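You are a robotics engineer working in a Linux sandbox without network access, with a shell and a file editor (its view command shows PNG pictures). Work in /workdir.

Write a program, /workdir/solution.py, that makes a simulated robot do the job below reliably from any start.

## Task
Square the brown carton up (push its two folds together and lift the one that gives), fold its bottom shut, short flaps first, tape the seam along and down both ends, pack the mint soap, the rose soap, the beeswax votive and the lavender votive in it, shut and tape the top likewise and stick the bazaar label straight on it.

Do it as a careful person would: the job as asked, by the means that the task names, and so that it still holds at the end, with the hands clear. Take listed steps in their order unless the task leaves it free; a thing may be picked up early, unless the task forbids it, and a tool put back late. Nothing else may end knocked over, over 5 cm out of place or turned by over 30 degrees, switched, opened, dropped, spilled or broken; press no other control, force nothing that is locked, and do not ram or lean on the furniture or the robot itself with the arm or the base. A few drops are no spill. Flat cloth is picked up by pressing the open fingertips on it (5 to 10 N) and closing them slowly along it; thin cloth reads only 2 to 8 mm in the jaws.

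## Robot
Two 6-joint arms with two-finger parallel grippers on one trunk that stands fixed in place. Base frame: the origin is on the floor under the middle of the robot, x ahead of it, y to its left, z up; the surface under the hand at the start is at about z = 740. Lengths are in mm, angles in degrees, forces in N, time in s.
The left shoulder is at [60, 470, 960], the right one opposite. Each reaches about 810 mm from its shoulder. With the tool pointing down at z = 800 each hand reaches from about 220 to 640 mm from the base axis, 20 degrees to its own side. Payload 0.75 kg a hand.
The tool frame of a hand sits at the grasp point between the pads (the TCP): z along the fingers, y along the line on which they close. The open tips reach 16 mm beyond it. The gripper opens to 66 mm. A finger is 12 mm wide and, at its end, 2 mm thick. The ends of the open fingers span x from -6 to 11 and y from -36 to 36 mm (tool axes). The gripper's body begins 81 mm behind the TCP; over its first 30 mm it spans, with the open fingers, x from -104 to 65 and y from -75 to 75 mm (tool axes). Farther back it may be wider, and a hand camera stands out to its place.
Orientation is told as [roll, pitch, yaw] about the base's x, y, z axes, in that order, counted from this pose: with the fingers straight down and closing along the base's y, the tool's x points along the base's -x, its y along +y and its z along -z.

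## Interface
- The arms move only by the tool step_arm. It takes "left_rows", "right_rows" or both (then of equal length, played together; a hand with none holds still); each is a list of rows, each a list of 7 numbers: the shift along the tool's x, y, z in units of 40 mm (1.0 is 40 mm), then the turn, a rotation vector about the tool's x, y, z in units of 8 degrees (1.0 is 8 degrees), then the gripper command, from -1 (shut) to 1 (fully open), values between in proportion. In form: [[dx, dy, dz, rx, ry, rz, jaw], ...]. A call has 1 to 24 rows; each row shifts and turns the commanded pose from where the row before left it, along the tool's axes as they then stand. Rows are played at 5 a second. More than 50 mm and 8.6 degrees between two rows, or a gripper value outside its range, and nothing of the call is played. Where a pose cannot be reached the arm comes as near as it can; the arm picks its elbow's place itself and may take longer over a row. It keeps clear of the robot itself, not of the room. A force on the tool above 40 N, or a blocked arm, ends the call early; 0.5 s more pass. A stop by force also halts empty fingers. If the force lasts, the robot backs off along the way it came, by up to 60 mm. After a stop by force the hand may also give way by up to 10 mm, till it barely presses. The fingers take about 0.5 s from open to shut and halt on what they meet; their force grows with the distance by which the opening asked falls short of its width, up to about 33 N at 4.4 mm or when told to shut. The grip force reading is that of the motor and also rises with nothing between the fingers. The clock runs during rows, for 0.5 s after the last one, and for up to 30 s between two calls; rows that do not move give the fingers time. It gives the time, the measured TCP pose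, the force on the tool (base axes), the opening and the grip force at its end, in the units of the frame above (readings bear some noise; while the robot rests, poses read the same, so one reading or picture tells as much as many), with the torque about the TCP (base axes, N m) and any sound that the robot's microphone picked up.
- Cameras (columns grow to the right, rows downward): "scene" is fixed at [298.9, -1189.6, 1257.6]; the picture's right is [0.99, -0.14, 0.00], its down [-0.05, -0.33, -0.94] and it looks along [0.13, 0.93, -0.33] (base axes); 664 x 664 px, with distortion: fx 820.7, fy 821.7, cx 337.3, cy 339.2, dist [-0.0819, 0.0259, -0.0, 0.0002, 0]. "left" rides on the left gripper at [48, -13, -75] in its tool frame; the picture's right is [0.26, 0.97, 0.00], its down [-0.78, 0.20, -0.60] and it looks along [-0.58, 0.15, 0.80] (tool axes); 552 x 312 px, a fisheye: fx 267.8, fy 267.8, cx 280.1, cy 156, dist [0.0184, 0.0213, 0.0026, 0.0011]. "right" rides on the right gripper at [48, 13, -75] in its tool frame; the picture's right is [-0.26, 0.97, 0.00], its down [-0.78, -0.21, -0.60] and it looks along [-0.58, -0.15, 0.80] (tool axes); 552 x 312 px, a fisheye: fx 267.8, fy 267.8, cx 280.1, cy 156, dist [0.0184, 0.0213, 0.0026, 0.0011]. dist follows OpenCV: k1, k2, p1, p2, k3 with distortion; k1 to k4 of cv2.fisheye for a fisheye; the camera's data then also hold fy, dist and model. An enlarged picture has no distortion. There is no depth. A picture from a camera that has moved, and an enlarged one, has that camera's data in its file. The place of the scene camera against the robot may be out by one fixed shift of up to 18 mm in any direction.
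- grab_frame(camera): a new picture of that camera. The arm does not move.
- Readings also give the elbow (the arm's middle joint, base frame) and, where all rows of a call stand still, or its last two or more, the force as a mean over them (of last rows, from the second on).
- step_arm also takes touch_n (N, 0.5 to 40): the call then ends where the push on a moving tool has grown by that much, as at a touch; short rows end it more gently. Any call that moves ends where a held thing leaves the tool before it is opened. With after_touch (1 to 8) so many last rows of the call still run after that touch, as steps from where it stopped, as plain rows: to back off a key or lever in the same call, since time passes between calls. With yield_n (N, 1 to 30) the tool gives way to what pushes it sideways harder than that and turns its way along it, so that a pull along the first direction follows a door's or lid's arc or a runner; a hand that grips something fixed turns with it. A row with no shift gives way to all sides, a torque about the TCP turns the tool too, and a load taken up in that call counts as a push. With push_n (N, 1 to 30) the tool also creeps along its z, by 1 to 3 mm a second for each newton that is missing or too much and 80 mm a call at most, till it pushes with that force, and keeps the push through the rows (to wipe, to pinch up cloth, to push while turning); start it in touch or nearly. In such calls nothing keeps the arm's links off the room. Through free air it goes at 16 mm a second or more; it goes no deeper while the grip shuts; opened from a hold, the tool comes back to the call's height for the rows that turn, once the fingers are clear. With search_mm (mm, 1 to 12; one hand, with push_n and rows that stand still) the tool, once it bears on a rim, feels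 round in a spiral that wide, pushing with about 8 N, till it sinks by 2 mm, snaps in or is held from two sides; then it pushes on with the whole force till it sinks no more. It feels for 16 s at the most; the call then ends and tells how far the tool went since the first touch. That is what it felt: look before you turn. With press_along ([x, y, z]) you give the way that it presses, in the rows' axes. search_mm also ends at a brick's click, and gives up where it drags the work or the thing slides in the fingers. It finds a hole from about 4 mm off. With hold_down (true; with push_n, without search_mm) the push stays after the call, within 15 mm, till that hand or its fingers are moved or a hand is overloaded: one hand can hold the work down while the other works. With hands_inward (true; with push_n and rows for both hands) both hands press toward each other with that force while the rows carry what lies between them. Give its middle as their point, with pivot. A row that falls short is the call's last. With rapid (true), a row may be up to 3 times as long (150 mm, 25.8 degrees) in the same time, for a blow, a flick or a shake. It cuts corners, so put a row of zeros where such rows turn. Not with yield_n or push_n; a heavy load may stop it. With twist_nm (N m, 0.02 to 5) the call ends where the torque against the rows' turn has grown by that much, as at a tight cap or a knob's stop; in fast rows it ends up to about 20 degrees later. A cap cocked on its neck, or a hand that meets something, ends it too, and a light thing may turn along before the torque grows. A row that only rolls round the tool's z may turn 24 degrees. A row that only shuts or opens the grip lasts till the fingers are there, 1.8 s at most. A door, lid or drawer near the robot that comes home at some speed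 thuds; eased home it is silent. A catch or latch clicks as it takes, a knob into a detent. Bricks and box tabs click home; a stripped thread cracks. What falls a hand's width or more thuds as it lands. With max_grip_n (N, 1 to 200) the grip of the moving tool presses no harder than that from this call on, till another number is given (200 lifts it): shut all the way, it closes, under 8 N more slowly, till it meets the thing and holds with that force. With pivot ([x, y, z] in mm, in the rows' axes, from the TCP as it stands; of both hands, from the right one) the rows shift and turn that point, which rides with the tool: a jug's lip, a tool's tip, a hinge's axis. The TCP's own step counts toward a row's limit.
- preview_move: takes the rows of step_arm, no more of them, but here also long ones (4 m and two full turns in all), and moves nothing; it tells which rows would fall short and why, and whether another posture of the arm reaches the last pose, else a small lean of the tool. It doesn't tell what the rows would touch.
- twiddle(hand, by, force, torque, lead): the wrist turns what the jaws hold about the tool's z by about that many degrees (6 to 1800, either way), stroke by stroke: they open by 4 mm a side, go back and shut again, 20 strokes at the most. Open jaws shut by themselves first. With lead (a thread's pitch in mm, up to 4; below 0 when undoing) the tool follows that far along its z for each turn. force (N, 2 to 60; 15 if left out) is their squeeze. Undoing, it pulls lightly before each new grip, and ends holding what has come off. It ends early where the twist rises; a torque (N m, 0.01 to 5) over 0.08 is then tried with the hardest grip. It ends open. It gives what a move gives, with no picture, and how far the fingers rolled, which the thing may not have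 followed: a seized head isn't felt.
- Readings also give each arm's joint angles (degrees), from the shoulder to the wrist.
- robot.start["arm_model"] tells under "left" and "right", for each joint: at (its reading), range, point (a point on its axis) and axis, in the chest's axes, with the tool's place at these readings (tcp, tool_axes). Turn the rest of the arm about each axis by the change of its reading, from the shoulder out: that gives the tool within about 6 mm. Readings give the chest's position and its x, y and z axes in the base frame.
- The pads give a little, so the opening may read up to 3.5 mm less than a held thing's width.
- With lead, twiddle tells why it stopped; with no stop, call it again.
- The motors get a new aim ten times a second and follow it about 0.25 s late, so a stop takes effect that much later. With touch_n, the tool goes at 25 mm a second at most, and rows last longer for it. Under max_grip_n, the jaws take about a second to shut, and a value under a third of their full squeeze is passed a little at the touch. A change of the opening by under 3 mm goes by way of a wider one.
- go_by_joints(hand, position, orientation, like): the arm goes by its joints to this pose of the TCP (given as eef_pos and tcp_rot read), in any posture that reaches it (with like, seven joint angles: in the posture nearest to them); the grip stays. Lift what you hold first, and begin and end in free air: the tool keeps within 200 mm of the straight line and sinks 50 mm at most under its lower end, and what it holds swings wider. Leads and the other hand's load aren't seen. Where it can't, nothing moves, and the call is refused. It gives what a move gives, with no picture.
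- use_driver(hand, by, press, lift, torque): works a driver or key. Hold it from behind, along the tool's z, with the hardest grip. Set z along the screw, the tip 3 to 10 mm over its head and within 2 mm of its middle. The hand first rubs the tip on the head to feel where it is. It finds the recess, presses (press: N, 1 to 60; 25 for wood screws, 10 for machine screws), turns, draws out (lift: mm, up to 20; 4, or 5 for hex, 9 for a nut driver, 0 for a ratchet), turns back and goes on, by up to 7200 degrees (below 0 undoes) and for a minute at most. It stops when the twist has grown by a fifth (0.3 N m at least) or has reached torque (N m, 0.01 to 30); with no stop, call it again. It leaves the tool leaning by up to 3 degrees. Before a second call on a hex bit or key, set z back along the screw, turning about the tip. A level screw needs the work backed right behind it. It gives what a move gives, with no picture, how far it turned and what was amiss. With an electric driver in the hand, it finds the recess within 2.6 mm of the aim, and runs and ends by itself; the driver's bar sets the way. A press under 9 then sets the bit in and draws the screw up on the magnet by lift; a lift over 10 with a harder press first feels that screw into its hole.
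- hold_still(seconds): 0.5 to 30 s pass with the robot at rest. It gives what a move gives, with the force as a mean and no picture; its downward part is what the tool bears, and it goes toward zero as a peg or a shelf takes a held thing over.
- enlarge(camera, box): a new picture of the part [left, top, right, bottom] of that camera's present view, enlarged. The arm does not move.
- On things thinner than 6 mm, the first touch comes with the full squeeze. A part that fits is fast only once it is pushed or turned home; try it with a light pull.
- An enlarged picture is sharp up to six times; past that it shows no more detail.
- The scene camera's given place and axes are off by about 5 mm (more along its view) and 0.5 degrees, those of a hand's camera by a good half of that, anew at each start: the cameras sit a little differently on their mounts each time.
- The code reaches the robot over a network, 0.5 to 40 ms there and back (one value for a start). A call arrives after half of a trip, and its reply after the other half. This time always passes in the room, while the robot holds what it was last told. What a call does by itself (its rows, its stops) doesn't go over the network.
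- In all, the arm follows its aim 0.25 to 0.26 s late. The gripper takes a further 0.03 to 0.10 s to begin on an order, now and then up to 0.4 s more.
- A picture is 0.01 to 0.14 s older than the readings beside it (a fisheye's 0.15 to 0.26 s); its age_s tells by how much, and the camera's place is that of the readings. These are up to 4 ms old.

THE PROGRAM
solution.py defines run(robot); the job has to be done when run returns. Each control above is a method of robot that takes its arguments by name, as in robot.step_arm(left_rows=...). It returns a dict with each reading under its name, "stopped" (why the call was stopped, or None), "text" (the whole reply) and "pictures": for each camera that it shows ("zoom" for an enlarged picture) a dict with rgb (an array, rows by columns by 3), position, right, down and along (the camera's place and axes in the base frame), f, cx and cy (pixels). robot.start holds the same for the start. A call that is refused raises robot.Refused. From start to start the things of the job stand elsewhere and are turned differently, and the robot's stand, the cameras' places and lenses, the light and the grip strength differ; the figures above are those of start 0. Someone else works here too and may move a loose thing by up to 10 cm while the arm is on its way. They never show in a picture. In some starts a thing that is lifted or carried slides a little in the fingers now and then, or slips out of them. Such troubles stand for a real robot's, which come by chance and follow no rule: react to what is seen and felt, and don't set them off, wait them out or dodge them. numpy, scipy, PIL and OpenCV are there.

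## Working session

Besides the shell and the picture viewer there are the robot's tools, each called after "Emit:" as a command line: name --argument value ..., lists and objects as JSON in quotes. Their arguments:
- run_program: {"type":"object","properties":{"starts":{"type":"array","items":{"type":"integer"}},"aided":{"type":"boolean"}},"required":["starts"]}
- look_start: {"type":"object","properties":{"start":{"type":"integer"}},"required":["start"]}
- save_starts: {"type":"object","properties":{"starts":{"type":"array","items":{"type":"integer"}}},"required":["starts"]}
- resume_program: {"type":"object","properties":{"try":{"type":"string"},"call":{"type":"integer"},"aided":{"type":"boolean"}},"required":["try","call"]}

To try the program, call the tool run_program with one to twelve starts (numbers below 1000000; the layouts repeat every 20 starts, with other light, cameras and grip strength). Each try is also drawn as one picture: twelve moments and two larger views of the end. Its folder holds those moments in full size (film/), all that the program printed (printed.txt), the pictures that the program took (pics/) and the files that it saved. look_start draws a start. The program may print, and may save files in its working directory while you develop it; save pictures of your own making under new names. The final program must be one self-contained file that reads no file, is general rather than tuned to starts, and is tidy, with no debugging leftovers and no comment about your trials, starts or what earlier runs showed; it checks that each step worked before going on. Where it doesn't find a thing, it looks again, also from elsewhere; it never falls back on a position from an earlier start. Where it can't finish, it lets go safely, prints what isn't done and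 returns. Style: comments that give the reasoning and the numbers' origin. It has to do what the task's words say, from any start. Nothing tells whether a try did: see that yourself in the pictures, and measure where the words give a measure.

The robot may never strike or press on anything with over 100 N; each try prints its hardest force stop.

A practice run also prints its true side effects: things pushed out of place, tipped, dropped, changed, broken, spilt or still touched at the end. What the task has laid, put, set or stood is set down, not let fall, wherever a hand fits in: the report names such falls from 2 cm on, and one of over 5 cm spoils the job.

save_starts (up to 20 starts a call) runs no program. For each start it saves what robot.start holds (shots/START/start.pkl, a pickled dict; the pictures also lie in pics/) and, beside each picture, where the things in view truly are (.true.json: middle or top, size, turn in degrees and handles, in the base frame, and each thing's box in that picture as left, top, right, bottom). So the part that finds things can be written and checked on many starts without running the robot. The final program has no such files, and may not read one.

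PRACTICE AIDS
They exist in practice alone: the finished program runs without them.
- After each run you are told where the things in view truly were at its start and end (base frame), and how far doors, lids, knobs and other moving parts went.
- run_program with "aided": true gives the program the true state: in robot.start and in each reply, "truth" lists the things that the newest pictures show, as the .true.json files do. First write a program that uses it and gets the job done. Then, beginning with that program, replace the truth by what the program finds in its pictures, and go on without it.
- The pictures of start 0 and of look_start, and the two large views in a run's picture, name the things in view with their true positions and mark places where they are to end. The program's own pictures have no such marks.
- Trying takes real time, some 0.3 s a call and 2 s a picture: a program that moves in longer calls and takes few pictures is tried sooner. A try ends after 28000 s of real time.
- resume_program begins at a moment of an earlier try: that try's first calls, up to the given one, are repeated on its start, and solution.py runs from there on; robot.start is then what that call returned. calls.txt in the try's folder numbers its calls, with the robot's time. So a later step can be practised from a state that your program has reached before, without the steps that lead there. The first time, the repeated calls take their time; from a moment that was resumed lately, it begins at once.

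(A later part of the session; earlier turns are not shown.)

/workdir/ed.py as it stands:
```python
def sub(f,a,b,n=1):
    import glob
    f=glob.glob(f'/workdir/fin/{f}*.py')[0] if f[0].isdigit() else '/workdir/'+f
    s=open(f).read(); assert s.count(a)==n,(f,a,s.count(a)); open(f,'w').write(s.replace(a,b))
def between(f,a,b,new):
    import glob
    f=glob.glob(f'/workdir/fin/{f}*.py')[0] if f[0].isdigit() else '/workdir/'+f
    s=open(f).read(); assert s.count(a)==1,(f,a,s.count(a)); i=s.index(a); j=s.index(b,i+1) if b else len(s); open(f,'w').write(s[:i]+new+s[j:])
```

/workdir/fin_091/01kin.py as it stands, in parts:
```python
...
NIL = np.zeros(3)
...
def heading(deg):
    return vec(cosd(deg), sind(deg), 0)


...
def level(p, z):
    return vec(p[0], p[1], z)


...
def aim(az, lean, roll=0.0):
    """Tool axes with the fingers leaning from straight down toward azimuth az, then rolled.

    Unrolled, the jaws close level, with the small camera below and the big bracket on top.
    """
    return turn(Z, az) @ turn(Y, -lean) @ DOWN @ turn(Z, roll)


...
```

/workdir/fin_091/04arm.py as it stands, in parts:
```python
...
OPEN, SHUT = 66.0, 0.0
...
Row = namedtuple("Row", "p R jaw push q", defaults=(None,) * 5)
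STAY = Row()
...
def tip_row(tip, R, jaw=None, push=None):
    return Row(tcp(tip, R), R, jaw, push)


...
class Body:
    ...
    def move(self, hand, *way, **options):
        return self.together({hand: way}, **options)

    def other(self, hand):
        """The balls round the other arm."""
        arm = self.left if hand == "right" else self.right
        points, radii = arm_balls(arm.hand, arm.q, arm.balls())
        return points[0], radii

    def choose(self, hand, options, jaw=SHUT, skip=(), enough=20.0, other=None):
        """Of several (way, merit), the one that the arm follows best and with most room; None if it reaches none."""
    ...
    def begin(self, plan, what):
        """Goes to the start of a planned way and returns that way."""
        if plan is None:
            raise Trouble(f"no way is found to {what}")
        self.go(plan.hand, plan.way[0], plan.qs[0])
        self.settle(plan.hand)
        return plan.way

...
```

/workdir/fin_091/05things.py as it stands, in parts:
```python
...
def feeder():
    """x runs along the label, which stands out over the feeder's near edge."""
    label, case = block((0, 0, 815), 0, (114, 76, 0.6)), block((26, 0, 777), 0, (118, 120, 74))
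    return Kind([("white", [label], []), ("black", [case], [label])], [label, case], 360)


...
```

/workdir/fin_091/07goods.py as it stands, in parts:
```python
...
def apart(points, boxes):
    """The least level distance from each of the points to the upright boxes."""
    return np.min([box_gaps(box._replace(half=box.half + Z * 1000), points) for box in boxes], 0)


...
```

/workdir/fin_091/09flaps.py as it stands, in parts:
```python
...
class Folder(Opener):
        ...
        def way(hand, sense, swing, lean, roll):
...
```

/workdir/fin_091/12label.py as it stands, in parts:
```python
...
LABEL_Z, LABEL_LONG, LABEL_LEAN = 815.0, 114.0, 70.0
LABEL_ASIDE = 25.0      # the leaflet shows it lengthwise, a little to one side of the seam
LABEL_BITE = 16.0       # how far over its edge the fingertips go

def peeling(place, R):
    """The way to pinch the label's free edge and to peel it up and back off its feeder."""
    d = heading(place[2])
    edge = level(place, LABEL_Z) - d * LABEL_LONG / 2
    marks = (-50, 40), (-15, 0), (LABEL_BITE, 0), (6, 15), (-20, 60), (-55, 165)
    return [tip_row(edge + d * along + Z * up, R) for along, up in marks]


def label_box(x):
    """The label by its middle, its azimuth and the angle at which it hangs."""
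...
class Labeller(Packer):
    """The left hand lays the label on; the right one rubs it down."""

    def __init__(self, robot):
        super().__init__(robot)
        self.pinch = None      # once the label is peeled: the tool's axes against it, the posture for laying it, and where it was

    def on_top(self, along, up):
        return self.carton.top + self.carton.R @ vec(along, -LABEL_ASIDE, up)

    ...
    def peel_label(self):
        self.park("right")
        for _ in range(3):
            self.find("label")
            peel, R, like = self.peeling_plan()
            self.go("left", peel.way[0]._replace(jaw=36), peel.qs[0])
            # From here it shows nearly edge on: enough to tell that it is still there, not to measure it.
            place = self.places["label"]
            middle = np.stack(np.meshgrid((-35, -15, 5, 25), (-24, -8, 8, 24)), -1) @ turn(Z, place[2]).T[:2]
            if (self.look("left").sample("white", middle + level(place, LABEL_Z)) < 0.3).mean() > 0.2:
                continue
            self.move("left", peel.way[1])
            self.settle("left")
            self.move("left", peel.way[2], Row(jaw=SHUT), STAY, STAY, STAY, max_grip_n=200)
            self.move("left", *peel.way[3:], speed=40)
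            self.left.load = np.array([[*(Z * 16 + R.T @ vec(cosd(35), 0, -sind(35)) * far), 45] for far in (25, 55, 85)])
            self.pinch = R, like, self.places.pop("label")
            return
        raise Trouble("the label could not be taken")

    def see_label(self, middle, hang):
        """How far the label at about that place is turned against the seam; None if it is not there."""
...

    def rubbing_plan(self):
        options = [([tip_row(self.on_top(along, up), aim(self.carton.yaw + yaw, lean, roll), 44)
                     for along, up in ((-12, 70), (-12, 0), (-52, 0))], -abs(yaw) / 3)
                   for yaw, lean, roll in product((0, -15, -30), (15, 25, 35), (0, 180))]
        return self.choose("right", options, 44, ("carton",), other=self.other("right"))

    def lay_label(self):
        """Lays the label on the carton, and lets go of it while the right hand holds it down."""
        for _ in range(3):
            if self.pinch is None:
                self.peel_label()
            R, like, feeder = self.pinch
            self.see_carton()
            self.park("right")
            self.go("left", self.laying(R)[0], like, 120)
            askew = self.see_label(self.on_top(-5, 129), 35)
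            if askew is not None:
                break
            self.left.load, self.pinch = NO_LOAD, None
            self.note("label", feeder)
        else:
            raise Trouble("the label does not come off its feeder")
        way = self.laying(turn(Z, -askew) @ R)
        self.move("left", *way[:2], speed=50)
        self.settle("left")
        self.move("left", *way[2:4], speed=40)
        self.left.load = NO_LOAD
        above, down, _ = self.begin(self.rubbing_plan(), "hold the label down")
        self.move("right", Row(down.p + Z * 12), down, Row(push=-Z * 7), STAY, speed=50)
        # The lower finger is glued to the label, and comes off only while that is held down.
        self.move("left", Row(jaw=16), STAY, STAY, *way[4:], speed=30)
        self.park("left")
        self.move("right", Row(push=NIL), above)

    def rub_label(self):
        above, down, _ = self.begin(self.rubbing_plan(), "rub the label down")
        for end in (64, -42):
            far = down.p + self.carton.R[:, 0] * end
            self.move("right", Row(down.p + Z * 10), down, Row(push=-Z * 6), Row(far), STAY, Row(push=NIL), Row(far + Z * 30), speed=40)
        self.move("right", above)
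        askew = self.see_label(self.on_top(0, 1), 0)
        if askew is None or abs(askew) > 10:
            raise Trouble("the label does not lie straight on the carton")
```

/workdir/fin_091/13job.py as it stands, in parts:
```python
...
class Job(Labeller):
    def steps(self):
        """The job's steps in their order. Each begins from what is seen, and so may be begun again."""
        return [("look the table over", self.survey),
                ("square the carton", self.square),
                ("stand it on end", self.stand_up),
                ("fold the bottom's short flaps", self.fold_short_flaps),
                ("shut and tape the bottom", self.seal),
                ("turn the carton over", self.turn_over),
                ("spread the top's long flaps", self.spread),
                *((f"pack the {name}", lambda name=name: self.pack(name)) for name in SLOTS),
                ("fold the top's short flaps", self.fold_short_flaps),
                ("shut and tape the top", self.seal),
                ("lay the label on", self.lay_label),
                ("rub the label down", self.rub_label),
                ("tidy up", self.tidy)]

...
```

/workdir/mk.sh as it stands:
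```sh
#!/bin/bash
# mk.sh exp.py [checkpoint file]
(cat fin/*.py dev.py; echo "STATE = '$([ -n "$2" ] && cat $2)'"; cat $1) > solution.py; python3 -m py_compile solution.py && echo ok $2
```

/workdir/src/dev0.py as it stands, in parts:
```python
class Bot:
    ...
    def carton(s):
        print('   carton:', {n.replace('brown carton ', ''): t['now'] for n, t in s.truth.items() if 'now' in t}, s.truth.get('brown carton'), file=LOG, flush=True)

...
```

```bash
cd /workdir && cat > /tmp/e1.py <<'E'
from ed import *
sub('12','''    """The way to pinch the label's free edge and to peel it up and back off its feeder."""
    d = heading(place[2])
    edge = level(place, LABEL_Z) - d * LABEL_LONG / 2
    marks = (-50, 40), (-15, 0), (LABEL_BITE, 0), (6, 15), (-20, 60), (-55, 165)
''','''    """The way to pinch the label's free edge and to peel it up and back off its feeder.

    The sloping pads tip that edge up by 6 mm. A finger that comes at a slant leads with its corner, 6 from its middle.
    """
    d = heading(place[2])
    edge = level(place, LABEL_Z) - d * LABEL_LONG / 2
    marks = (-50, 40), (-15, 0), (LABEL_BITE - 6 * abs(R[:, 0] @ d), 6), (6, 18), (-20, 60), (-55, 165)
''')
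sub('12',"LABEL_BITE = 16.0       # how far over its edge the fingertips go","LABEL_BITE = 16.0       # how far over its edge the fingertips go; 20 mm of it stand free")
sub('12','''            self.move("left", peel.way[2], Row(jaw=SHUT), STAY, STAY, STAY, max_grip_n=200)
            self.move("left", *peel.way[3:], speed=40)
''','''            # The label sticks to a finger that has touched it, so the pinch goes on even if the feeder stops the hand.
            self.move("left", peel.way[2], *(Row(jaw=jaw) for jaw in (24, 14, 7, SHUT)), STAY, may_stop=True, max_grip_n=200)
            self.move("left", Row(jaw=SHUT), STAY, STAY, *peel.way[3:], speed=40)
''')
between('12','    def rubbing_plan(self):','    def lay_label(self):','''    def pressing_plan(self, *places):
        """The right hand's way from above the label to those places along it, with its fingertips 44 apart."""
        marks = [(places[0], 70)] + [(along, 0) for along in places]
        options = [([tip_row(self.on_top(*mark), aim(self.carton.yaw + yaw, lean, roll), 44) for mark in marks], -abs(yaw) / 3)
                   for yaw, lean, roll in product((0, -15, -30), (15, 25, 35), (0, 180))]
        return self.choose("right", options, 44, ("carton",), other=self.other("right"))

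''')
sub('12','above, down, _ = self.begin(self.rubbing_plan(), "hold the label down")','above, down = self.begin(self.pressing_plan(-12), "hold the label down")')
between('12','    def rub_label(self):','        askew = self.see_label(self.on_top(0, 1), 0)','''    def press_label(self):
        """Presses the label down from end to end; to rub it would only drag the carton."""
        _, *places = self.begin(self.pressing_plan(-42, -14, 16, 46), "press the label down")
        for down in places:
            self.move("right", Row(down.p + Z * 14), down, Row(push=-Z * 6), STAY, Row(push=NIL), Row(down.p + Z * 14), speed=40)
        self.move("right", Row(self.right.p + Z * 56))
''')
sub('12','the right one rubs it down','the right one presses it down')
sub('13','("rub the label down", self.rub_label)','("press the label down", self.press_label)')
E
PYTHONPATH=. python3 /tmp/e1.py; cat ed.py; sed -n 70,130p fin/12label.py; cat x1.py; cat fin/07goods.py
```

```text
def sub(f,a,b,n=1):
    import glob
    f=glob.glob(f'/workdir/fin/{f}*.py')[0] if f[0].isdigit() else '/workdir/'+f
    s=open(f).read(); assert s.count(a)==n,(f,a,s.count(a)); open(f,'w').write(s.replace(a,b))
def between(f,a,b,new):
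    import glob
    f=glob.glob(f'/workdir/fin/{f}*.py')[0] if f[0].isdigit() else '/workdir/'+f
    s=open(f).read(); assert s.count(a)==1,(f,a,s.count(a)); i=s.index(a); j=s.index(b,i+1) if b else len(s); open(f,'w').write(s[:i]+new+s[j:])
            self.left.load = np.array([[*(Z * 16 + R.T @ vec(cosd(35), 0, -sind(35)) * far), 45] for far in (25, 55, 85)])
            self.pinch = R, like, self.places.pop("label")
            return
        raise Trouble("the label could not be taken")

    def see_label(self, middle, hang):
        """How far the label at about that place is turned against the seam; None if it is not there."""
        for slant in (25, 10):
            view = self.look_at("right", middle, 280, self.carton.yaw, slant)
            found = fit(lambda x: [(view, "white", label_box(x), ())], np.r_[middle, self.carton.yaw + 180, hang],
                        (12, 12, 2 + hang / 5, 8, 1 + hang / 3), (24, 16, 10, 6, 4, 3))
            if sound(found):
                return found.x[3] - self.carton.yaw - 180
        return None

    def pressing_plan(self, *places):
        """The right hand's way from above the label to those places along it, with its fingertips 44 apart."""
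        marks = [(places[0], 70)] + [(along, 0) for along in places]
        options = [([tip_row(self.on_top(*mark), aim(self.carton.yaw + yaw, lean, roll), 44) for mark in marks], -abs(yaw) / 3)
                   for yaw, lean, roll in product((0, -15, -30), (15, 25, 35), (0, 180))]
        return self.choose("right", options, 44, ("carton",), other=self.other("right"))

    def lay_label(self):
        """Lays the label on the carton, and lets go of it while the right hand holds it down."""
        for _ in range(3):
            if self.pinch is None:
                self.peel_label()
            R, like, feeder = self.pinch
            self.see_carton()
            self.park("right")
            self.go("left", self.laying(R)[0], like, 120)
            askew = self.see_label(self.on_top(-5, 129), 35)
            if askew is not None:
                break
            self.left.load, self.pinch = NO_LOAD, None
            self.note("label", feeder)
        else:
            raise Trouble("the label does not come off its feeder")
        way = self.laying(turn(Z, -askew) @ R)
        self.move("left", *way[:2], speed=50)
        self.settle("left")
        self.move("left", *way[2:4], speed=40)
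        self.left.load = NO_LOAD
        above, down = self.begin(self.pressing_plan(-12), "hold the label down")
        self.move("right", Row(down.p + Z * 12), down, Row(push=-Z * 7), STAY, speed=50)
        # The lower finger is glued to the label, and comes off only while that is held down.
        self.move("left", Row(jaw=16), STAY, STAY, *way[4:], speed=30)
        self.park("left")
        self.move("right", Row(push=NIL), above)

    def press_label(self):
        """Presses the label down from end to end; to rub it would only drag the carton."""
        _, *places = self.begin(self.pressing_plan(-42, -14, 16, 46), "press the label down")
        for down in places:
            self.move("right", Row(down.p + Z * 14), down, Row(push=-Z * 6), STAY, Row(push=NIL), Row(down.p + Z * 14), speed=40)
        self.move("right", Row(self.right.p + Z * 56))
        askew = self.see_label(self.on_top(0, 1), 0)
        if askew is None or abs(askew) > 10:
            raise Trouble("the label does not lie straight on the carton")
@guarded
def run(b):
    b.survey(); b.save('0')
    kept=[block(b.spot, SEAM, (LONG + 70, WIDE + 70, 1)), flat_outline(b.places['flat carton'], 10)]
    take=b.take
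    def tk(name,plan,grip):
        r=take(name,plan,grip); log(f'[{b.n}] take',name,plan.hand,tuple(int(x) for x in grip),round(plan.gap),r,b.arms[plan.hand].opening); return r
    b.take=tk
    for name in b.hemmed_in():
        p=next(b.grip_plans(name),None)
        if p and (p[1].side or p[1].lean>40 or p[1].beyond or p[1].turn%15):
            try: log(name,b.relocate(name,kept),b.places[name].round(),b.truth[name]['centre'],b.truth[name]['yaw'])
            except Trouble as e: log('trouble',e); b.let_go()
    b.park(*SIDE); b.save('1')
    rng=np.random.default_rng(int(b.left.at[0]*1000))
    for i in range(3):
        b.take_gun()
        b.note_carton(Carton.standing(*b.spot[:2],SEAM,90,90,90,90,90,0,0,0,0)); b.aside=0
        plan=b.choose('right',[([b.rolling(*m) for m in STRIP_START+STRIP_MIDDLE+STRIP_END],0)],22,('carton',))
        vias=b.room.route('right',b.right.q,plan.qs[0],b.right.balls(22),b.other('right'))
        rows=[e for a,c in zip([b.right.q]+vias,vias) for e in b.right.glide(a,c,SHUT,200)]
        k=int(rng.uniform(0.1,0.95)*len(rows)); b.drop_gun()
        b.play({'right':rows[:k]+[r._replace(jaw=OPEN) for r in rows[k:k+3]]},may_stop=True)
        b.move('right',Row(jaw=OPEN),STAY,Row(b.right.p+Z*40),may_stop=True)
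        b.carton=None
        for n in list(b.room):
            if n.startswith('carton'): del b.room[n]
        at=b.right.at; b.park('right'); b.look('right')
        g=b.truth['red tape gun']; log(f'[{b.n}] drop',k,len(rows),at.round(),{k:v for k,v in g.items() if k not in('name','box')})
        c=level(vec(*g['centre']),TABLE_Z)
        if g['centre'][2]<700: break
        b.look_at('right',c,380); b.look_at('right',c+vec(40,30,0),380,90,25); b.snap('gun',c+Z*30,200)
        if g['tilt']>8: break
        b.note('tape gun',vec(*g['centre'][:2],g['yaw']))


# ---------------------------------------------------------------- moving the goods

SEAM = 133.0      # the seam's azimuth at which the right wrist gets the gun over both ends of the carton
PACKING_LEANS = 26, 30      # steeper, the hand does not reach the carton's floor; flatter, it meets the rim
HANDOVER = vec(335, 65, TABLE_Z)      # beside the carton, where both hands reach well
SCATTER = (0, -8, 7), (8, 0, -7), (0, 8, -7), (-8, 0, 7)      # how far off in x, y and yaw a good may land
# The hand's lean forward and sideways, its azimuth against the thing's yaw, and how far past the middle it grips.
Grip = namedtuple("Grip", "lean side turn beyond")
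ALL_LEANS = range(0, 65, 8)


def holding(name, place, grip, rise=0.0):
    """The tool's pose as it grips a good at a place: across a soap's width, or round a votive's upper half."""
    between = turn(Z, place[2] + grip.turn) @ turn(X, grip.side)      # the plane midway between the pads
    middle = level(place, TABLE_Z + (13 if is_soap(name) else 18) + rise)
    return Row(middle + between @ vec(grip.beyond, 0, 11.5), between @ aim(0, grip.lean))


def backed(row, back, up, jaw=None):
    """A pose behind and over a grip, from which neither pad sweeps across the thing."""
    return Row(row.p - row.R[:, 2] * back + unit(Z - row.R[:, 1] * row.R[2, 1]) * up, row.R, jaw)


def squared(name, grip):
    """How a good comes to sit in a grip: held aslant, it turns square to the pads."""
    return grip._replace(side=0, turn=90 * np.sign(grip.turn) if is_soap(name) else grip.turn)


def footprint(boxes):
    """Points round the edges of boxes, seen from above."""
    ring = np.array([a + (b - a) * t for a, b in zip(SQUARE, np.roll(SQUARE, -1, 0)) for t in np.arange(0, 1, 0.1)])
    return np.vstack([box.p + (np.clip(ring / norm(ring)[:, None] if box.round else ring, -1, 1) * box.half[:2]) @ box.R.T[:2]
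                      for box in boxes])


def apart(points, boxes):
    """The least level distance from each of the points to the upright boxes."""
    return np.min([box_gaps(box._replace(half=box.half + Z * 1000), points) for box in boxes], 0)


class Mover(Finder):
    """Picks the goods up and sets them down."""

    def __init__(self, robot):
        super().__init__(robot)
        self.held = None      # the good in the fingers, with its hand and its grip
        self.last_gripped = None

    def push_over(self, name, kind, place):
        """A fingertip pushes a thing that stands on its edge till it falls back on its base."""
        box, plans = at_place(kind.solid, place)[0], []
        self.room[name] = at_place(kind.solid, place)
        for hand in (hand for hand, arm in self.arms.items() if not arm.busy):
            options = []
            for sense, az, lean in product((1, -1)[:1 + is_soap(name)], range(0, 360, 30), (10, 30, 50)):
                top, out = box.p + Z * (half_height(box) - 9), heading(place[2]) * sense
                R = aim(az, lean)
                if R[:, 2] @ out < 0.1:      # else the finger's flank would meet the top
                    marks = (20, 50), (20, 0), (-2 * box.half[2] - 8, 0), (-2 * box.half[2], 60)
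                    options.append(([tip_row(top + out * (box.half[2] + far) + Z * up, R, SHUT) for far, up in marks], -10 * R[:, 2] @ out))
            plans.append(self.choose(hand, options, SHUT, (name,)))
        plan = max((plan for plan in plans if plan and plan.gap > 0), key=lambda plan: plan.worth, default=None)
        self.park(*SIDE)
        way = self.begin(plan, f"push the {name} over")
        self.move(plan.hand, *way[1:], speed=40)

    def recover(self, name):
        """Finds a thing that may have slipped from the fingers, and makes it lie as it did."""
        for _ in range(4):
            kind, place = self.see_fallen(name)
            c = self.carton
            if name in GOODS and c and c.stands and np.all(np.abs((level(place, 0) - c.p) @ c.R)[:2] < (LONG / 2, WIDE / 2)):
                return self.note(name, np.r_[place, FLOOR])
            self.note(name, place)
            if kind is KINDS[name]:
                return None
            self.push_over(name, kind, place)
        raise Trouble(f"the {name} stays on its edge")

    def grip_plan(self, hand, name, leans, place=None, jaw=OPEN, sides=(0,), skews=(0,), shifts=(0,), least=3):
        """(plan, grip) for taking a good with that hand, or (None, None) if the hand has less room than least."""
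        options = {}
        turns = product((90, -90), skews, shifts) if is_soap(name) else product(range(-180, 180, 15), (0,), (0,))
        for lean, side, (az, skew, shift) in product(leans, sides, turns):
            grip = Grip(lean, side, az + skew, shift)
            row = holding(name, self.places[name] if place is None else place, grip)
            # Leaning sideways, the upper finger barely gets past the top edge: of a soap at 20, of a votive at 30.
            merit = -abs(lean - 26) / 6 - side ** 2 / (25 if is_soap(name) else 90) - abs(skew) / 4 - abs(shift) / 8
            if norm(row.p - row.R[:, 2] * HAND - shoulder(hand)) < UPPER + FORE and merit > -20:
                options[grip] = [backed(row, 35, 40, jaw), row, Row(row.p + Z * 60, row.R)], merit
        plan = self.choose(hand, options.values(), jaw, (name,), 12)
        if plan is None or plan.gap < least or plan.worth < -25:
            return None, None
        return plan, next(grip for grip, (way, _) in options.items() if way is plan.way)

    def grip_plans(self, name):
        """The hands' ways to take a good, best first: plain ones, and then those that get by other things or reach far."""
        narrow = dict(leans=ALL_LEANS, jaw=59, shifts=(0, -16, 16), least=-4)
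        slanted = dict(leans=ALL_LEANS, sides=range(-30, 31, 10), skews=range(-24, 25, 12), shifts=(0, -10), least=-4)
        for kinds in ([dict(leans=(15, 28, 40))], [narrow, slanted]):
            found = [pair for hand, kind in product(SIDE, kinds) if (pair := self.grip_plan(hand, name, **kind))[0]]
            yield from sorted(found, key=lambda pair: -pair[0].worth)

    def take(self, name, plan, grip):
        """Grips a good and lifts it. Tells whether it is held; if not, its place is known anew."""
        hand, arm, was = plan.hand, self.arms[plan.hand], self.places[name]
        self.park(*set(SIDE) - {hand})
        above = self.begin(plan, f"grip the {name}")[0]
        if self.find(name, [self.look(hand)]) > 15:
            return False
        if norm(arm.p - above.p) > 1:      # it was not to be seen from there
            self.park(*set(SIDE) - {hand})
            self.begin(plan, f"grip the {name}")
        row = holding(name, self.places[name] if is_soap(name) else level(self.places[name], was[2]), grip)
        self.move(hand, backed(row, 20, 18), speed=80)
        if grip.side:      # the open jaws have only 4 mm to spare
            self.settle(hand)
        if not self.move(hand, row, speed=80, may_stop=True):
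            self.last_gripped = name
            self.move(hand, Row(jaw=SHUT), STAY, STAY, max_grip_n=20)      # soap and wax are soft
            arm.load = np.array([[*(row.R.T @ (level(self.places[name], TABLE_Z + 15) - row.p)), 42 if is_soap(name) else 31]])
            # The goods are 46 and 48 across: less as the pads give, more if held aslant.
            if 40 < arm.opening < 58 and not self.move(hand, Row(row.p + Z * 60), speed=100, may_stop=True):
                self.forget(name)
                self.held = name, hand, grip
                return True
        self.release(hand, OPEN)
        self.move(hand, Row(above.p))
        self.recover(name)
        return False

    def release(self, hand, jaw):
        self.move(hand, Row(jaw=min(jaw, OPEN)), STAY, STAY, max_grip_n=200)      # a limited grip would stay slow
        self.arms[hand].load, self.held = NO_LOAD, None

    def put(self, name, plan):
        """Sets the held good down at the end of the plan's way and draws the hand back along it."""
        arm = self.arms[plan.hand]
        *over, down = self.begin(plan, f"set the {name} down")
        self.move(plan.hand, *over[1:], Row(down.p + Z * 8), speed=80)
        self.feel(plan.hand, -Z, 24, lag=2)
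        self.release(plan.hand, arm.opening + 11)
        self.move(plan.hand, *over[::-1], speed=90)

    def put_aside(self):
        """Sets the held good on a free spot; one that has slipped out is noted as being below the hand."""
        name, hand, grip = self.held
        arm = self.arms[hand]
        place = level(arm.at, 0)
        if arm.opening > 40:
            plan, place = self.setting_plan(hand, name, squared(name, grip), [block(self.spot, SEAM, (LONG, WIDE, 1))], False)
            self.put(name, plan)
        else:
            self.release(hand, OPEN)
        self.note(name, place)

    def free_spots(self, hand, name, kept_free):
        """Places on the table in that hand's reach, best first: those with room, near where the hands pass things."""
        spots = (CELLS + Z * TABLE_Z)[::4, ::4].reshape(-1, 3)
        things = [box for other, boxes in self.room.items() for box in boxes if other not in ("table", name)]
        things += at_place([block((-150, -17, TABLE_Z), 0, (200, 120, 1))], self.places["tape gun"])      # the hand's room
        room = np.minimum(apart(spots, things) - 45, apart(spots, kept_free) - 30)
        good = ((room > 0) & (norm((spots - shoulder(hand))[:, :2]) < 630)
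                & (spots[:, 0] > self.edges[0] + 42) & (spots[:, 1] < self.edges[1] - 42))
        return spots[good][np.argsort((norm(spots - HANDOVER) / 6 - np.minimum(room, 30))[good])]

    def setting_plan(self, hand, name, grip, kept_free, for_packing):
        """(plan, place) for setting a good down outside those boxes, or (None, None)."""
        for spot in self.free_spots(hand, name, kept_free)[:60]:
            options = []
            for az in range(-180, 180, 15):
                place = vec(*spot[:2], az - grip.turn)
                askew = abs(wrap(az - 60, 180)) * is_soap(name)      # from the way the right hand points there
                if apart(footprint(at_place(GOODS[name].solid, place)), kept_free).min() > 3:
                    options.append(([holding(name, place, grip, 60), holding(name, place, grip)], -askew / 4, place))
            plan = self.choose(hand, [option[:2] for option in options], 58, (name,), 10)
            if plan and plan.gap > 4:
                place = next(place for way, _, place in options if way is plan.way)
                if not for_packing or all(self.grip_plan("right", name, PACKING_LEANS, place + off)[0] for off in SCATTER):
                    return plan, place
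        return None, None

    def moving_plans(self, name, kept_free, for_packing):
        for plan, grip in self.grip_plans(name):
            setting, place = self.setting_plan(plan.hand, name, squared(name, grip), kept_free, for_packing)
            if setting:
                return plan, grip, setting, place
        return None

    def relocate(self, name, kept_free, for_packing=False):
        """Sets a good down outside those boxes, and if so asked where the right hand can take it for packing."""
        for _ in range(4):
            plans = self.moving_plans(name, kept_free, for_packing)
            if plans is None:
                return False
            plan, grip, setting, place = plans
            if self.take(name, plan, grip):
                self.put(name, setting)
                self.note(name, place)
                self.find(name, [self.look(plan.hand)])
                return True
        raise Trouble(f"the {name} could not be taken")

    def clear_away(self, name, kept_free, for_packing=False):
        """Relocates a good; where the hands find no room for that, its neighbours go first."""
        others = [other for other in GOODS if other != name and len(self.places[other]) == 3]
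        others.sort(key=lambda other: norm((self.places[other] - self.places[name])[:2]))
        while not self.relocate(name, kept_free, for_packing):
            if not others:
                raise Trouble(f"no way is found to move the {name}")
            wanted = [block(self.places[name], 0, (150, 150, 1), True)] + [block(HANDOVER, 0, (110, 110, 1), True)] * for_packing
            self.relocate(others.pop(0), kept_free + wanted)

    def in_the_way(self, boxes, plans=()):
        """The goods that stand in those boxes or would be brushed by a hand that follows one of the plans."""
        gaps = [self.room.gaps(plan.hand, plan.qs, self.arms[plan.hand].balls(SHUT)) for plan in plans]
        return [name for name in GOODS if name in self.places
                and (apart(footprint(self.room[name]), boxes).min() < 0 or any(each[name].min() < 3 for each in gaps))]
```

```bash
cd /workdir && (timeout 500 python3 dry.py 14 2>&1 | tail -5) && ./mk.sh all.py
```

```text
14 26s sim 1046 MOVE mint | l:bend a flap:-0/-8 | l:bend a flap:4/-15 | MOVE mint | r:set the mint soap down:6/-9 | MOVE rose | r:set the beeswax votive down:3/-13 | MOVE lave | r:set the lavender votive down:3/-2
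ok
```

Emit:
run_program --starts '[60,61,62,63,64,65,67,71,73,74,76,78]' --aided true

```text
start 60: the program ran to its end; ended at 1921 s after 1038 calls; force stops 0; side effects: none; picture: runs/092_start60/film.png
truly, at the start (base frame, mm): brown carton middle [473.0, -105.0, 742.0], turned -97.0 degrees; mint soap middle [352.0, 87.0, 753.0], turned 80.0 degrees; brown carton inside top [429.0, -99.0, 818.0], turned -97.0 degrees; rose soap middle [454.0, 107.0, 753.0], turned 168.0 degrees; beeswax votive middle [385.0, 200.0, 758.0], turned 64.0 degrees; lavender votive middle [567.0, 69.0, 758.0], turned 111.0 degrees; bazaar label middle [561.0, 187.0, 815.0], turned -75.0 degrees; brown carton back bottom flap middle [366.0, -242.0, 751.0], turned to 0.0 degrees (shut 90.0, open 0.0); brown carton front bottom flap middle [385.0, -93.0, 742.0], turned to 0.0 degrees (shut 90.0, open 0.0); brown carton back wall middle [454.0, -253.0, 751.0], turned to 178.0 degrees (shut 90.0, open 0.0); brown carton right bottom flap middle [365.0, -277.0, 744.0], turned to -0.0 degrees (shut 90.0, open 0.0); brown carton left bottom flap middle [393.0, -59.0, 748.0], turned to 0.0 degrees (shut 90.0, open 0.0); brown carton right wall middle [449.0, -288.0, 744.0], turned to 2.0 degrees (shut 90.0, open 0.0); brown carton left wall middle [477.0, -70.0, 748.0], turned to 2.0 degrees (shut 90.0, open 0.0); brown carton back top flap middle [542.0, -265.0, 751.0], turned to 0.0 degrees (shut 90.0, open 0.0); brown carton front top flap middle [561.0, -116.0, 742.0], turned to 0.0 degrees (shut 90.0, open 0.0)
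truly, at the end (base frame, mm): brown carton middle [452.0, -143.0, 792.0], turned -47.0 degrees; bazaar label middle [413.0, -178.0, 845.0], turned -138.0 degrees; brown carton back top flap middle [371.0, -226.0, 843.0], turned to 90.1 degrees (shut 90.0, open 0.0); brown carton right top flap middle [446.0, -252.0, 837.0], turned to 92.5 degrees (shut 90.0, open 0.0); brown carton back wall middle [343.0, -252.0, 792.0], turned to 92.6 degrees (shut 90.0, open 0.0); brown carton right wall middle [473.0, -279.0, 792.0], turned to 87.4 degrees (shut 90.0, open 0.0); brown carton front top flap middle [423.0, -169.0, 843.0], turned to 90.3 degrees (shut 90.0, open 0.0); red tape gun middle [528.0, -464.0, 769.0], turned 22.0 degrees; brown carton back bottom flap middle [371.0, -226.0, 742.0], turned to 90.0 degrees (shut 90.0, open 0.0); brown carton right bottom flap middle [446.0, -252.0, 745.0], turned to 89.7 degrees (shut 90.0, open 0.0); label feeder middle [586.0, 194.0, 777.0], turned -75.0 degrees; brown carton left wall middle [321.0, -115.0, 792.0], turned to 87.4 degrees (shut 90.0, open 0.0)
truly, parts that move: brown carton back bottom flap turns from 90 (shut) to 0 (open) degrees: 0 at the start, -3 to 90.4 on the way, 90 at the end; brown carton front bottom flap turns from 90 (shut) to 0 (open) degrees: 0 at the start, -1.8 to 90.4 on the way, 90 at the end; brown carton back wall turns from 90 (shut) to 0 (open) degrees: 178 at the start, 51.3 to 178 on the way, 92.6 at the end; brown carton right bottom flap turns from 90 (shut) to 0 (open) degrees: -0 at the start, -0 to 171.7 on the way, 89.7 at the end; brown carton left bottom flap turns from 90 (shut) to 0 (open) degrees: 0 at the start, 0 to 168.6 on the way, 89.7 at the end; brown carton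 right wall turns from 90 (shut) to 0 (open) degrees: 2 at the start, 2 to 128.7 on the way, 87.4 at the end; brown carton left wall turns from 90 (shut) to 0 (open) degrees: 2 at the start, 2 to 128.7 on the way, 87.4 at the end; brown carton back top flap turns from 90 (shut) to 0 (open) degrees: 0 at the start, -48.6 to 90.4 on the way, 90.1 at the end

start 61: the program ran to its end; ended at 1758 s after 960 calls; force stops 0; side effects: none; picture: runs/092_start61/film.png
truly, at the start (base frame, mm): brown carton middle [381.0, -147.0, 742.0], turned -97.0 degrees; mint soap middle [339.0, 46.0, 753.0], turned 58.0 degrees; brown carton inside top [337.0, -141.0, 818.0], turned -97.0 degrees; rose soap middle [600.0, -125.0, 753.0], turned 38.0 degrees; beeswax votive middle [461.0, 15.0, 758.0], turned 168.0 degrees; lavender votive middle [427.0, 91.0, 758.0], turned 20.0 degrees; bazaar label middle [571.0, 117.0, 815.0], turned -86.0 degrees; brown carton back wall middle [363.0, -296.0, 751.0], turned to 178.0 degrees (shut 90.0, open 0.0); brown carton back top flap middle [451.0, -307.0, 751.0], turned to 0.0 degrees (shut 90.0, open 0.0); brown carton right wall middle [358.0, -331.0, 744.0], turned to 2.0 degrees (shut 90.0, open 0.0); brown carton right top flap middle [443.0, -341.0, 744.0], turned to -0.0 degrees (shut 90.0, open 0.0); brown carton back bottom flap middle [274.0, -285.0, 751.0], turned to 0.0 degrees (shut 90.0, open 0.0); brown carton right bottom flap middle [274.0, -320.0, 744.0], turned to -0.0 degrees (shut 90.0, open 0.0); brown carton front top flap middle [469.0, -158.0, 742.0], turned to 0.0 degrees (shut 90.0, open 0.0); brown carton left wall middle [385.0, -112.0, 748.0], turned to 2.0 degrees (shut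 90.0, open 0.0); brown carton left top flap middle [470.0, -122.0, 748.0], turned to 0.0 degrees (shut 90.0, open 0.0)
truly, at the end (base frame, mm): brown carton middle [451.0, -142.0, 792.0], turned -47.0 degrees; bazaar label middle [416.0, -174.0, 845.0], turned -136.0 degrees; brown carton back top flap middle [372.0, -226.0, 843.0], turned to 90.1 degrees (shut 90.0, open 0.0); brown carton right top flap middle [447.0, -252.0, 839.0], turned to 90.0 degrees (shut 90.0, open 0.0); brown carton back wall middle [344.0, -252.0, 792.0], turned to 92.6 degrees (shut 90.0, open 0.0); red tape gun middle [476.0, -498.0, 769.0], turned 14.0 degrees; brown carton right wall middle [475.0, -278.0, 792.0], turned to 87.4 degrees (shut 90.0, open 0.0); brown carton front top flap middle [424.0, -168.0, 843.0], turned to 90.3 degrees (shut 90.0, open 0.0); brown carton left top flap middle [348.0, -143.0, 839.0], turned to 90.0 degrees (shut 90.0, open 0.0); brown carton back bottom flap middle [372.0, -226.0, 742.0], turned to 90.0 degrees (shut 90.0, open 0.0); brown carton right bottom flap middle [447.0, -252.0, 745.0], turned to 89.7 degrees (shut 90.0, open 0.0); brown carton left wall middle [321.0, -116.0, 792.0], turned to 87.4 degrees (shut 90.0, open 0.0); label feeder middle [597.0, 119.0, 777.0], turned -86.0 degrees
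truly, parts that move: brown carton back wall turns from 90 (shut) to 0 (open) degrees: 178 at the start, 54 to 178 on the way, 92.6 at the end; brown carton back top flap turns from 90 (shut) to 0 (open) degrees: 0 at the start, -45.7 to 90.4 on the way, 90.1 at the end; brown carton right wall turns from 90 (shut) to 0 (open) degrees: 2 at the start, 2 to 126 on the way, 87.4 at the end; brown carton right top flap turns from 90 (shut) to 0 (open) degrees: -0 at the start, -1 to 167.3 on the way, 90 at the end; brown carton back bottom flap turns from 90 (shut) to 0 (open) degrees: 0 at the start, -13 to 90.3 on the way, 90 at the end; brown carton right bottom flap turns from 90 (shut) to 0 (open) degrees: -0 at the start, -0 to 168.1 on the way, 89.7 at the end; brown carton front top flap turns from 90 (shut) to 0 (open) degrees: 0 at the start, -42.7 to 90.3 on the way, 90.3 at the end; brown carton left wall turns from 90 (shut) to 0 (open) degrees: 2 at the start, 2 to 126 on the way, 87.4 at the end

start 62: the program ran to its end; ended at 1819 s after 989 calls; force stops 0; side effects: none; picture: runs/092_start62/film.png
truly, at the start (base frame, mm): brown carton middle [487.0, -140.0, 742.0], turned -109.0 degrees; mint soap middle [350.0, 62.0, 753.0], turned 69.0 degrees; brown carton inside top [445.0, -126.0, 818.0], turned -109.0 degrees; rose soap middle [384.0, 198.0, 753.0], turned 153.0 degrees; beeswax votive middle [492.0, 93.0, 758.0], turned -67.0 degrees; lavender votive middle [605.0, 75.0, 758.0], turned 20.0 degrees; bazaar label middle [592.0, 201.0, 815.0], turned -86.0 degrees; brown carton front bottom flap middle [403.0, -112.0, 742.0], turned to 0.0 degrees (shut 90.0, open 0.0); brown carton left bottom flap middle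 [418.0, -80.0, 748.0], turned to 0.0 degrees (shut 90.0, open 0.0); brown carton back bottom flap middle [355.0, -254.0, 751.0], turned to 0.0 degrees (shut 90.0, open 0.0); brown carton right bottom flap middle [347.0, -288.0, 744.0], turned to -0.0 degrees (shut 90.0, open 0.0); label feeder middle [618.0, 203.0, 777.0], turned -86.0 degrees; brown carton left wall middle [498.0, -107.0, 748.0], turned to 2.0 degrees (shut 90.0, open 0.0); brown carton back wall middle [439.0, -282.0, 751.0], turned to 178.0 degrees (shut 90.0, open 0.0); brown carton right wall middle [428.0, -316.0, 744.0], turned to 2.0 degrees (shut 90.0, open 0.0); brown carton left top flap middle [579.0, -134.0, 748.0], turned to 0.0 degrees (shut 90.0, open 0.0)
truly, at the end (base frame, mm): brown carton middle [453.0, -150.0, 792.0], turned -48.0 degrees; bazaar label middle [417.0, -181.0, 845.0], turned -137.0 degrees; brown carton back top flap middle [372.0, -232.0, 843.0], turned to 90.1 degrees (shut 90.0, open 0.0); brown carton right top flap middle [447.0, -259.0, 839.0], turned to 90.3 degrees (shut 90.0, open 0.0); brown carton back wall middle [344.0, -258.0, 792.0], turned to 92.6 degrees (shut 90.0, open 0.0); brown carton right wall middle [474.0, -286.0, 792.0], turned to 87.4 degrees (shut 90.0, open 0.0); brown carton front top flap middle [425.0, -175.0, 843.0], turned to 90.3 degrees (shut 90.0, open 0.0); brown carton left top flap middle [350.0, -148.0, 838.0], turned to 92.2 degrees (shut 90.0, open 0.0); brown carton back bottom flap middle [372.0, -232.0, 742.0], turned to 90.0 degrees (shut 90.0, open 0.0); brown carton right bottom flap middle [447.0, -259.0, 745.0], turned to 89.7 degrees (shut 90.0, open 0.0); brown carton left wall middle [323.0, -121.0, 792.0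], turned to 87.4 degrees (shut 90.0, open 0.0); red tape gun middle [613.0, -491.0, 769.0], turned 4.0 degrees; label feeder middle [618.0, 203.0, 777.0], turned -86.0 degrees
truly, parts that move: brown carton front bottom flap turns from 90 (shut) to 0 (open) degrees: 0 at the start, -1.5 to 90.4 on the way, 90 at the end; brown carton left bottom flap turns from 90 (shut) to 0 (open) degrees: 0 at the start, 0 to 170.7 on the way, 89.7 at the end; brown carton back bottom flap turns from 90 (shut) to 0 (open) degrees: 0 at the start, -3 to 90.4 on the way, 90 at the end; brown carton right bottom flap turns from 90 (shut) to 0 (open) degrees: -0 at the start, -0 to 167.5 on the way, 89.7 at the end; brown carton left wall turns from 90 (shut) to 0 (open) degrees: 2 at the start, 2 to 128.4 on the way, 87.4 at the end; brown carton back wall turns from 90 (shut) to 0 (open) degrees: 178 at the start, 51.6 to 178 on the way, 92.6 at the end; brown carton right wall turns from 90 (shut) to 0 (open) degrees: 2 at the start, 2 to 128.4 on the way, 87.4 at the end; brown carton left top flap turns from 90 (shut) to 0 (open) degrees: 0 at the start, 0 to 167.1 on the way, 92.2 at the end

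start 63: the program ran to its end; ended at 594 s after 246 calls; force stops 0; side effects: none; picture: runs/092_start63/film.png
truly, at the start (base frame, mm): brown carton middle [448.0, -230.0, 742.0], turned -56.0 degrees; mint soap middle [624.0, -140.0, 753.0], turned -44.0 degrees; brown carton inside top [411.0, -255.0, 818.0], turned -56.0 degrees; rose soap middle [412.0, 90.0, 753.0], turned 178.0 degrees; beeswax votive middle [340.0, 112.0, 758.0], turned -119.0 degrees; lavender votive middle [480.0, -2.0, 758.0], turned 153.0 degrees; bazaar label middle [629.0, 44.0, 815.0], turned -83.0 degrees; brown carton left bottom flap middle [358.0, -249.0, 748.0], turned to 0.0 degrees (shut 90.0, open 0.0); brown carton left wall middle [428.0, -201.0, 748.0], turned to 2.0 degrees (shut 90.0, open 0.0); brown carton front bottom flap middle [374.0, -280.0, 742.0], turned to 0.0 degrees (shut 90.0, open 0.0); brown carton left top flap middle [498.0, -154.0, 748.0], turned to 0.0 degrees (shut 90.0, open 0.0); brown carton front top flap middle [521.0, -180.0, 742.0], turned to 0.0 degrees (shut 90.0, open 0.0); brown carton back bottom flap middle [459.0, -404.0, 751.0], turned to 0.0 degrees (shut 90.0, open 0.0); brown carton back wall middle [532.0, -354.0, 751.0], turned to 178.0 degrees (shut 90.0, open 0.0); brown carton right bottom flap middle [482.0, -431.0, 744.0], turned to -0.0 degrees (shut 90.0, open 0.0); brown carton right wall middle [552.0, -383.0, 744.0], turned to 2.0 degrees (shut 90.0, open 0.0)
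truly, at the end (base frame, mm): brown carton middle [374.0, -97.0, 762.0], turned -95.0 degrees; mint soap middle [618.0, -713.0, 753.0], turned -44.0 degrees; brown carton inside top [329.0, -107.0, 837.0], turned -95.0 degrees; rose soap middle [412.0, 90.0, 753.0], turned 178.0 degrees; beeswax votive middle [340.0, 112.0, 758.0], turned -119.0 degrees; lavender votive middle [480.0, -2.0, 758.0], turned 153.0 degrees; bazaar label middle [629.0, 44.0, 815.0], turned -83.0 degrees; brown carton left wall middle [378.0, -47.0, 832.0], turned to 48.6 degrees (shut 90.0, open 0.0); brown carton left bottom flap middle [294.0, -40.0, 832.0], turned to 0.0 degrees (shut 90.0, open 0.0); brown carton left top flap middle [463.0, -54.0, 832.0], turned to 0.0 degrees (shut 90.0, open 0.0); brown carton back wall middle [365.0, -215.0, 858.0], turned to 131.4 degrees (shut 90.0, open 0.0); brown carton back bottom flap middle [276.0, -208.0, 858.0], turned to 0.1 degrees (shut 90.0, open 0.0); brown carton front bottom flap middle [286.0, -90.0, 763.0], turned to 1.3 degrees (shut 90.0, open 0.0); brown carton back top flap middle [454.0, -222.0, 858.0], turned to 0.0 degrees (shut 90.0, open 0.0); brown carton front top flap middle [463.0, -104.0, 763.0], turned to 1.1 degrees (shut 90.0, open 0.0); brown carton right wall middle [361.0, -265.0, 788.0], turned to 48.6 degrees (shut 90.0, open 0.0)
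truly, parts that move: brown carton left bottom flap turns from 90 (shut) to 0 (open) degrees: 0 at the start, 0 to 0 on the way, 0 at the end; brown carton left wall turns from 90 (shut) to 0 (open) degrees: 2 at the start, 2 to 118.7 on the way, 48.6 at the end; brown carton front bottom flap turns from 90 (shut) to 0 (open) degrees: 0 at the start, 0 to 1.3 on the way, 1.3 at the end; brown carton left top flap turns from 90 (shut) to 0 (open) degrees: 0 at the start, 0 to 0 on the way, 0 at the end; brown carton front top flap turns from 90 (shut) to 0 (open) degrees: 0 at the start, 0 to 1.1 on the way, 1.1 at the end; brown carton back bottom flap turns from 90 (shut) to 0 (open) degrees: 0 at the start, 0 to 0.1 on the way, 0.1 at the end; brown carton back wall turns from 90 (shut) to 0 (open) degrees: 178 at the start, 61.3 to 178 on the way, 131.4 at the end; brown carton right bottom flap turns from 90 (shut) to 0 (open) degrees: -0 at the start, -0 to 0.1 on the way, 0 at the end

start 64: the program ran to its end; ended at 1863 s after 1006 calls; force stops 0; side effects: none; picture: runs/092_start64/film.png
truly, at the start (base frame, mm): brown carton middle [424.0, -181.0, 742.0], turned -81.0 degrees; mint soap middle [400.0, 5.0, 753.0], turned -169.0 degrees; brown carton inside top [379.0, -188.0, 818.0], turned -81.0 degrees; rose soap middle [498.0, 144.0, 753.0], turned 17.0 degrees; beeswax votive middle [362.0, 176.0, 758.0], turned 75.0 degrees; lavender votive middle [588.0, -55.0, 758.0], turned 166.0 degrees; bazaar label middle [591.0, 126.0, 815.0], turned -84.0 degrees; brown carton left bottom flap middle [334.0, -159.0, 748.0], turned to 0.0 degrees (shut 90.0, open 0.0); brown carton left wall middle [418.0, -146.0, 748.0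], turned to 2.0 degrees (shut 90.0, open 0.0); brown carton front bottom flap middle [336.0, -194.0, 742.0], turned to 0.0 degrees (shut 90.0, open 0.0); brown carton left top flap middle [502.0, -134.0, 748.0], turned to 0.0 degrees (shut 90.0, open 0.0); brown carton front top flap middle [511.0, -168.0, 742.0], turned to 0.0 degrees (shut 90.0, open 0.0); brown carton back bottom flap middle [358.0, -342.0, 751.0], turned to 0.0 degrees (shut 90.0, open 0.0); brown carton back wall middle [446.0, -329.0, 751.0], turned to 178.0 degrees (shut 90.0, open 0.0); brown carton right bottom flap middle [367.0, -377.0, 744.0], turned to -0.0 degrees (shut 90.0, open 0.0); brown carton right wall middle [451.0, -364.0, 744.0], turned to 2.0 degrees (shut 90.0, open 0.0)
truly, at the end (base frame, mm): brown carton middle [478.0, -150.0, 792.0], turned -47.0 degrees; bazaar label middle [440.0, -187.0, 845.0], turned -138.0 degrees; brown carton back top flap middle [397.0, -233.0, 843.0], turned to 90.2 degrees (shut 90.0, open 0.0); brown carton back wall middle [369.0, -259.0, 792.0], turned to 92.5 degrees (shut 90.0, open 0.0); brown carton right top flap middle [472.0, -260.0, 837.0], turned to 92.7 degrees (shut 90.0, open 0.0); brown carton right wall middle [499.0, -287.0, 792.0], turned to 87.5 degrees (shut 90.0, open 0.0); brown carton front top flap middle [449.0, -176.0, 843.0], turned to 90.3 degrees (shut 90.0, open 0.0); brown carton left top flap middle [374.0, -149.0, 839.0], turned to 90.0 degrees (shut 90.0, open 0.0); brown carton back bottom flap middle [397.0, -233.0, 742.0], turned to 90.0 degrees (shut 90.0, open 0.0); brown carton right bottom flap middle [472.0, -260.0, 745.0], turned to 89.7 degrees (shut 90.0, open 0.0); red tape gun middle [569.0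, -495.0, 769.0], turned 11.0 degrees; brown carton left wall middle [347.0, -122.0, 792.0], turned to 87.5 degrees (shut 90.0, open 0.0)
truly, parts that move: brown carton left bottom flap turns from 90 (shut) to 0 (open) degrees: 0 at the start, 0 to 164.6 on the way, 89.7 at the end; brown carton left wall turns from 90 (shut) to 0 (open) degrees: 2 at the start, 2 to 126.3 on the way, 87.5 at the end; brown carton front bottom flap turns from 90 (shut) to 0 (open) degrees: 0 at the start, -0.2 to 90.3 on the way, 90 at the end; brown carton left top flap turns from 90 (shut) to 0 (open) degrees: 0 at the start, 0 to 167 on the way, 90 at the end; brown carton front top flap turns from 90 (shut) to 0 (open) degrees: 0 at the start, -30.7 to 90.4 on the way, 90.3 at the end; brown carton back bottom flap turns from 90 (shut) to 0 (open) degrees: 0 at the start, -2.6 to 90.3 on the way, 90 at the end; brown carton back wall turns from 90 (shut) to 0 (open) degrees: 178 at the start, 53.7 to 178 on the way, 92.5 at the end; brown carton right bottom flap turns from 90 (shut) to 0 (open) degrees: -0 at the start, -0 to 168 on the way, 89.7 at the end

start 65: the program ran to its end; ended at 1833 s after 937 calls; force stops 0; side effects: none; picture: runs/092_start65/film.png
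truly, at the start (base frame, mm): brown carton middle [430.0, -169.0, 742.0], turned -91.0 degrees; mint soap middle [305.0, 54.0, 753.0], turned 81.0 degrees; brown carton inside top [386.0, -168.0, 818.0], turned -91.0 degrees; rose soap middle [445.0, 185.0, 753.0], turned 91.0 degrees; beeswax votive middle [422.0, 37.0, 758.0], turned -78.0 degrees; lavender votive middle [557.0, -17.0, 758.0], turned 31.0 degrees; bazaar label middle [573.0, 112.0, 815.0], turned -99.0 degrees; brown carton back wall middle [427.0, -319.0, 751.0], turned to 178.0 degrees (shut 90.0, open 0.0); brown carton back bottom flap middle [338.0, -317.0, 751.0], turned to 0.0 degrees (shut 90.0, open 0.0); brown carton front bottom flap middle [342.0, -167.0, 742.0], turned to 0.0 degrees (shut 90.0, open 0.0); brown carton left wall middle [431.0, -134.0, 748.0], turned to 2.0 degrees (shut 90.0, open 0.0); brown carton left bottom flap middle [346.0, -132.0, 748.0], turned to 0.0 degrees (shut 90.0, open 0.0); brown carton back top flap middle [515.0, -321.0, 751.0], turned to 0.0 degrees (shut 90.0, open 0.0); brown carton front top flap middle [519.0, -171.0, 742.0], turned to 0.0 degrees (shut 90.0, open 0.0); brown carton left top flap middle [516.0, -136.0, 748.0], turned to 0.0 degrees (shut 90.0, open 0.0); label feeder middle [599.0, 108.0, 777.0], turned -99.0 degrees
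truly, at the end (base frame, mm): brown carton middle [455.0, -142.0, 792.0], turned -46.0 degrees; bazaar label middle [415.0, -178.0, 845.0], turned -136.0 degrees; brown carton back top flap middle [376.0, -226.0, 843.0], turned to 90.1 degrees (shut 90.0, open 0.0); brown carton right top flap middle [451.0, -251.0, 838.0], turned to 91.1 degrees (shut 90.0, open 0.0); brown carton back wall middle [348.0, -252.0, 792.0], turned to 92.6 degrees (shut 90.0, open 0.0); brown carton right wall middle [478.0, -278.0, 792.0], turned to 87.4 degrees (shut 90.0, open 0.0); brown carton front top flap middle [427.0, -168.0, 843.0], turned to 90.3 degrees (shut 90.0, open 0.0); brown carton left top flap middle [352.0, -142.0, 839.0], turned to 90.0 degrees (shut 90.0, open 0.0); red tape gun middle [548.0, -500.0, 769.0], turned 12.0 degrees; brown carton left wall middle [324.0, -116.0, 792.0], turned to 87.4 degrees (shut 90.0, open 0.0); brown carton front bottom flap middle [427.0, -168.0, 742.0], turned to 90.0 degrees (shut 90.0, open 0.0); brown carton left bottom flap middle [352.0, -142.0, 745.0], turned to 89.7 degrees (shut 90.0, open 0.0); label feeder middle [599.0, 108.0, 777.0], turned -99.0 degrees
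truly, parts that move: brown carton back wall turns from 90 (shut) to 0 (open) degrees: 178 at the start, 53.3 to 178 on the way, 92.6 at the end; brown carton back bottom flap turns from 90 (shut) to 0 (open) degrees: 0 at the start, -2.6 to 90.4 on the way, 90 at the end; brown carton front bottom flap turns from 90 (shut) to 0 (open) degrees: 0 at the start, -1.6 to 90.4 on the way, 90 at the end; brown carton left wall turns from 90 (shut) to 0 (open) degrees: 2 at the start, 2 to 126.7 on the way, 87.4 at the end; brown carton left bottom flap turns from 90 (shut) to 0 (open) degrees: 0 at the start, 0 to 167.5 on the way, 89.7 at the end; brown carton back top flap turns from 90 (shut) to 0 (open) degrees: 0 at the start, -40 to 90.4 on the way, 90.1 at the end; brown carton front top flap turns from 90 (shut) to 0 (open) degrees: 0 at the start, -58.7 to 90.3 on the way, 90.3 at the end; brown carton left top flap turns from 90 (shut) to 0 (open) degrees: 0 at the start, 0 to 167.9 on the way, 90 at the end

start 67: the program ran to its end; ended at 1880 s after 1012 calls; force stops 0; side effects: none; picture: runs/092_start67/film.png
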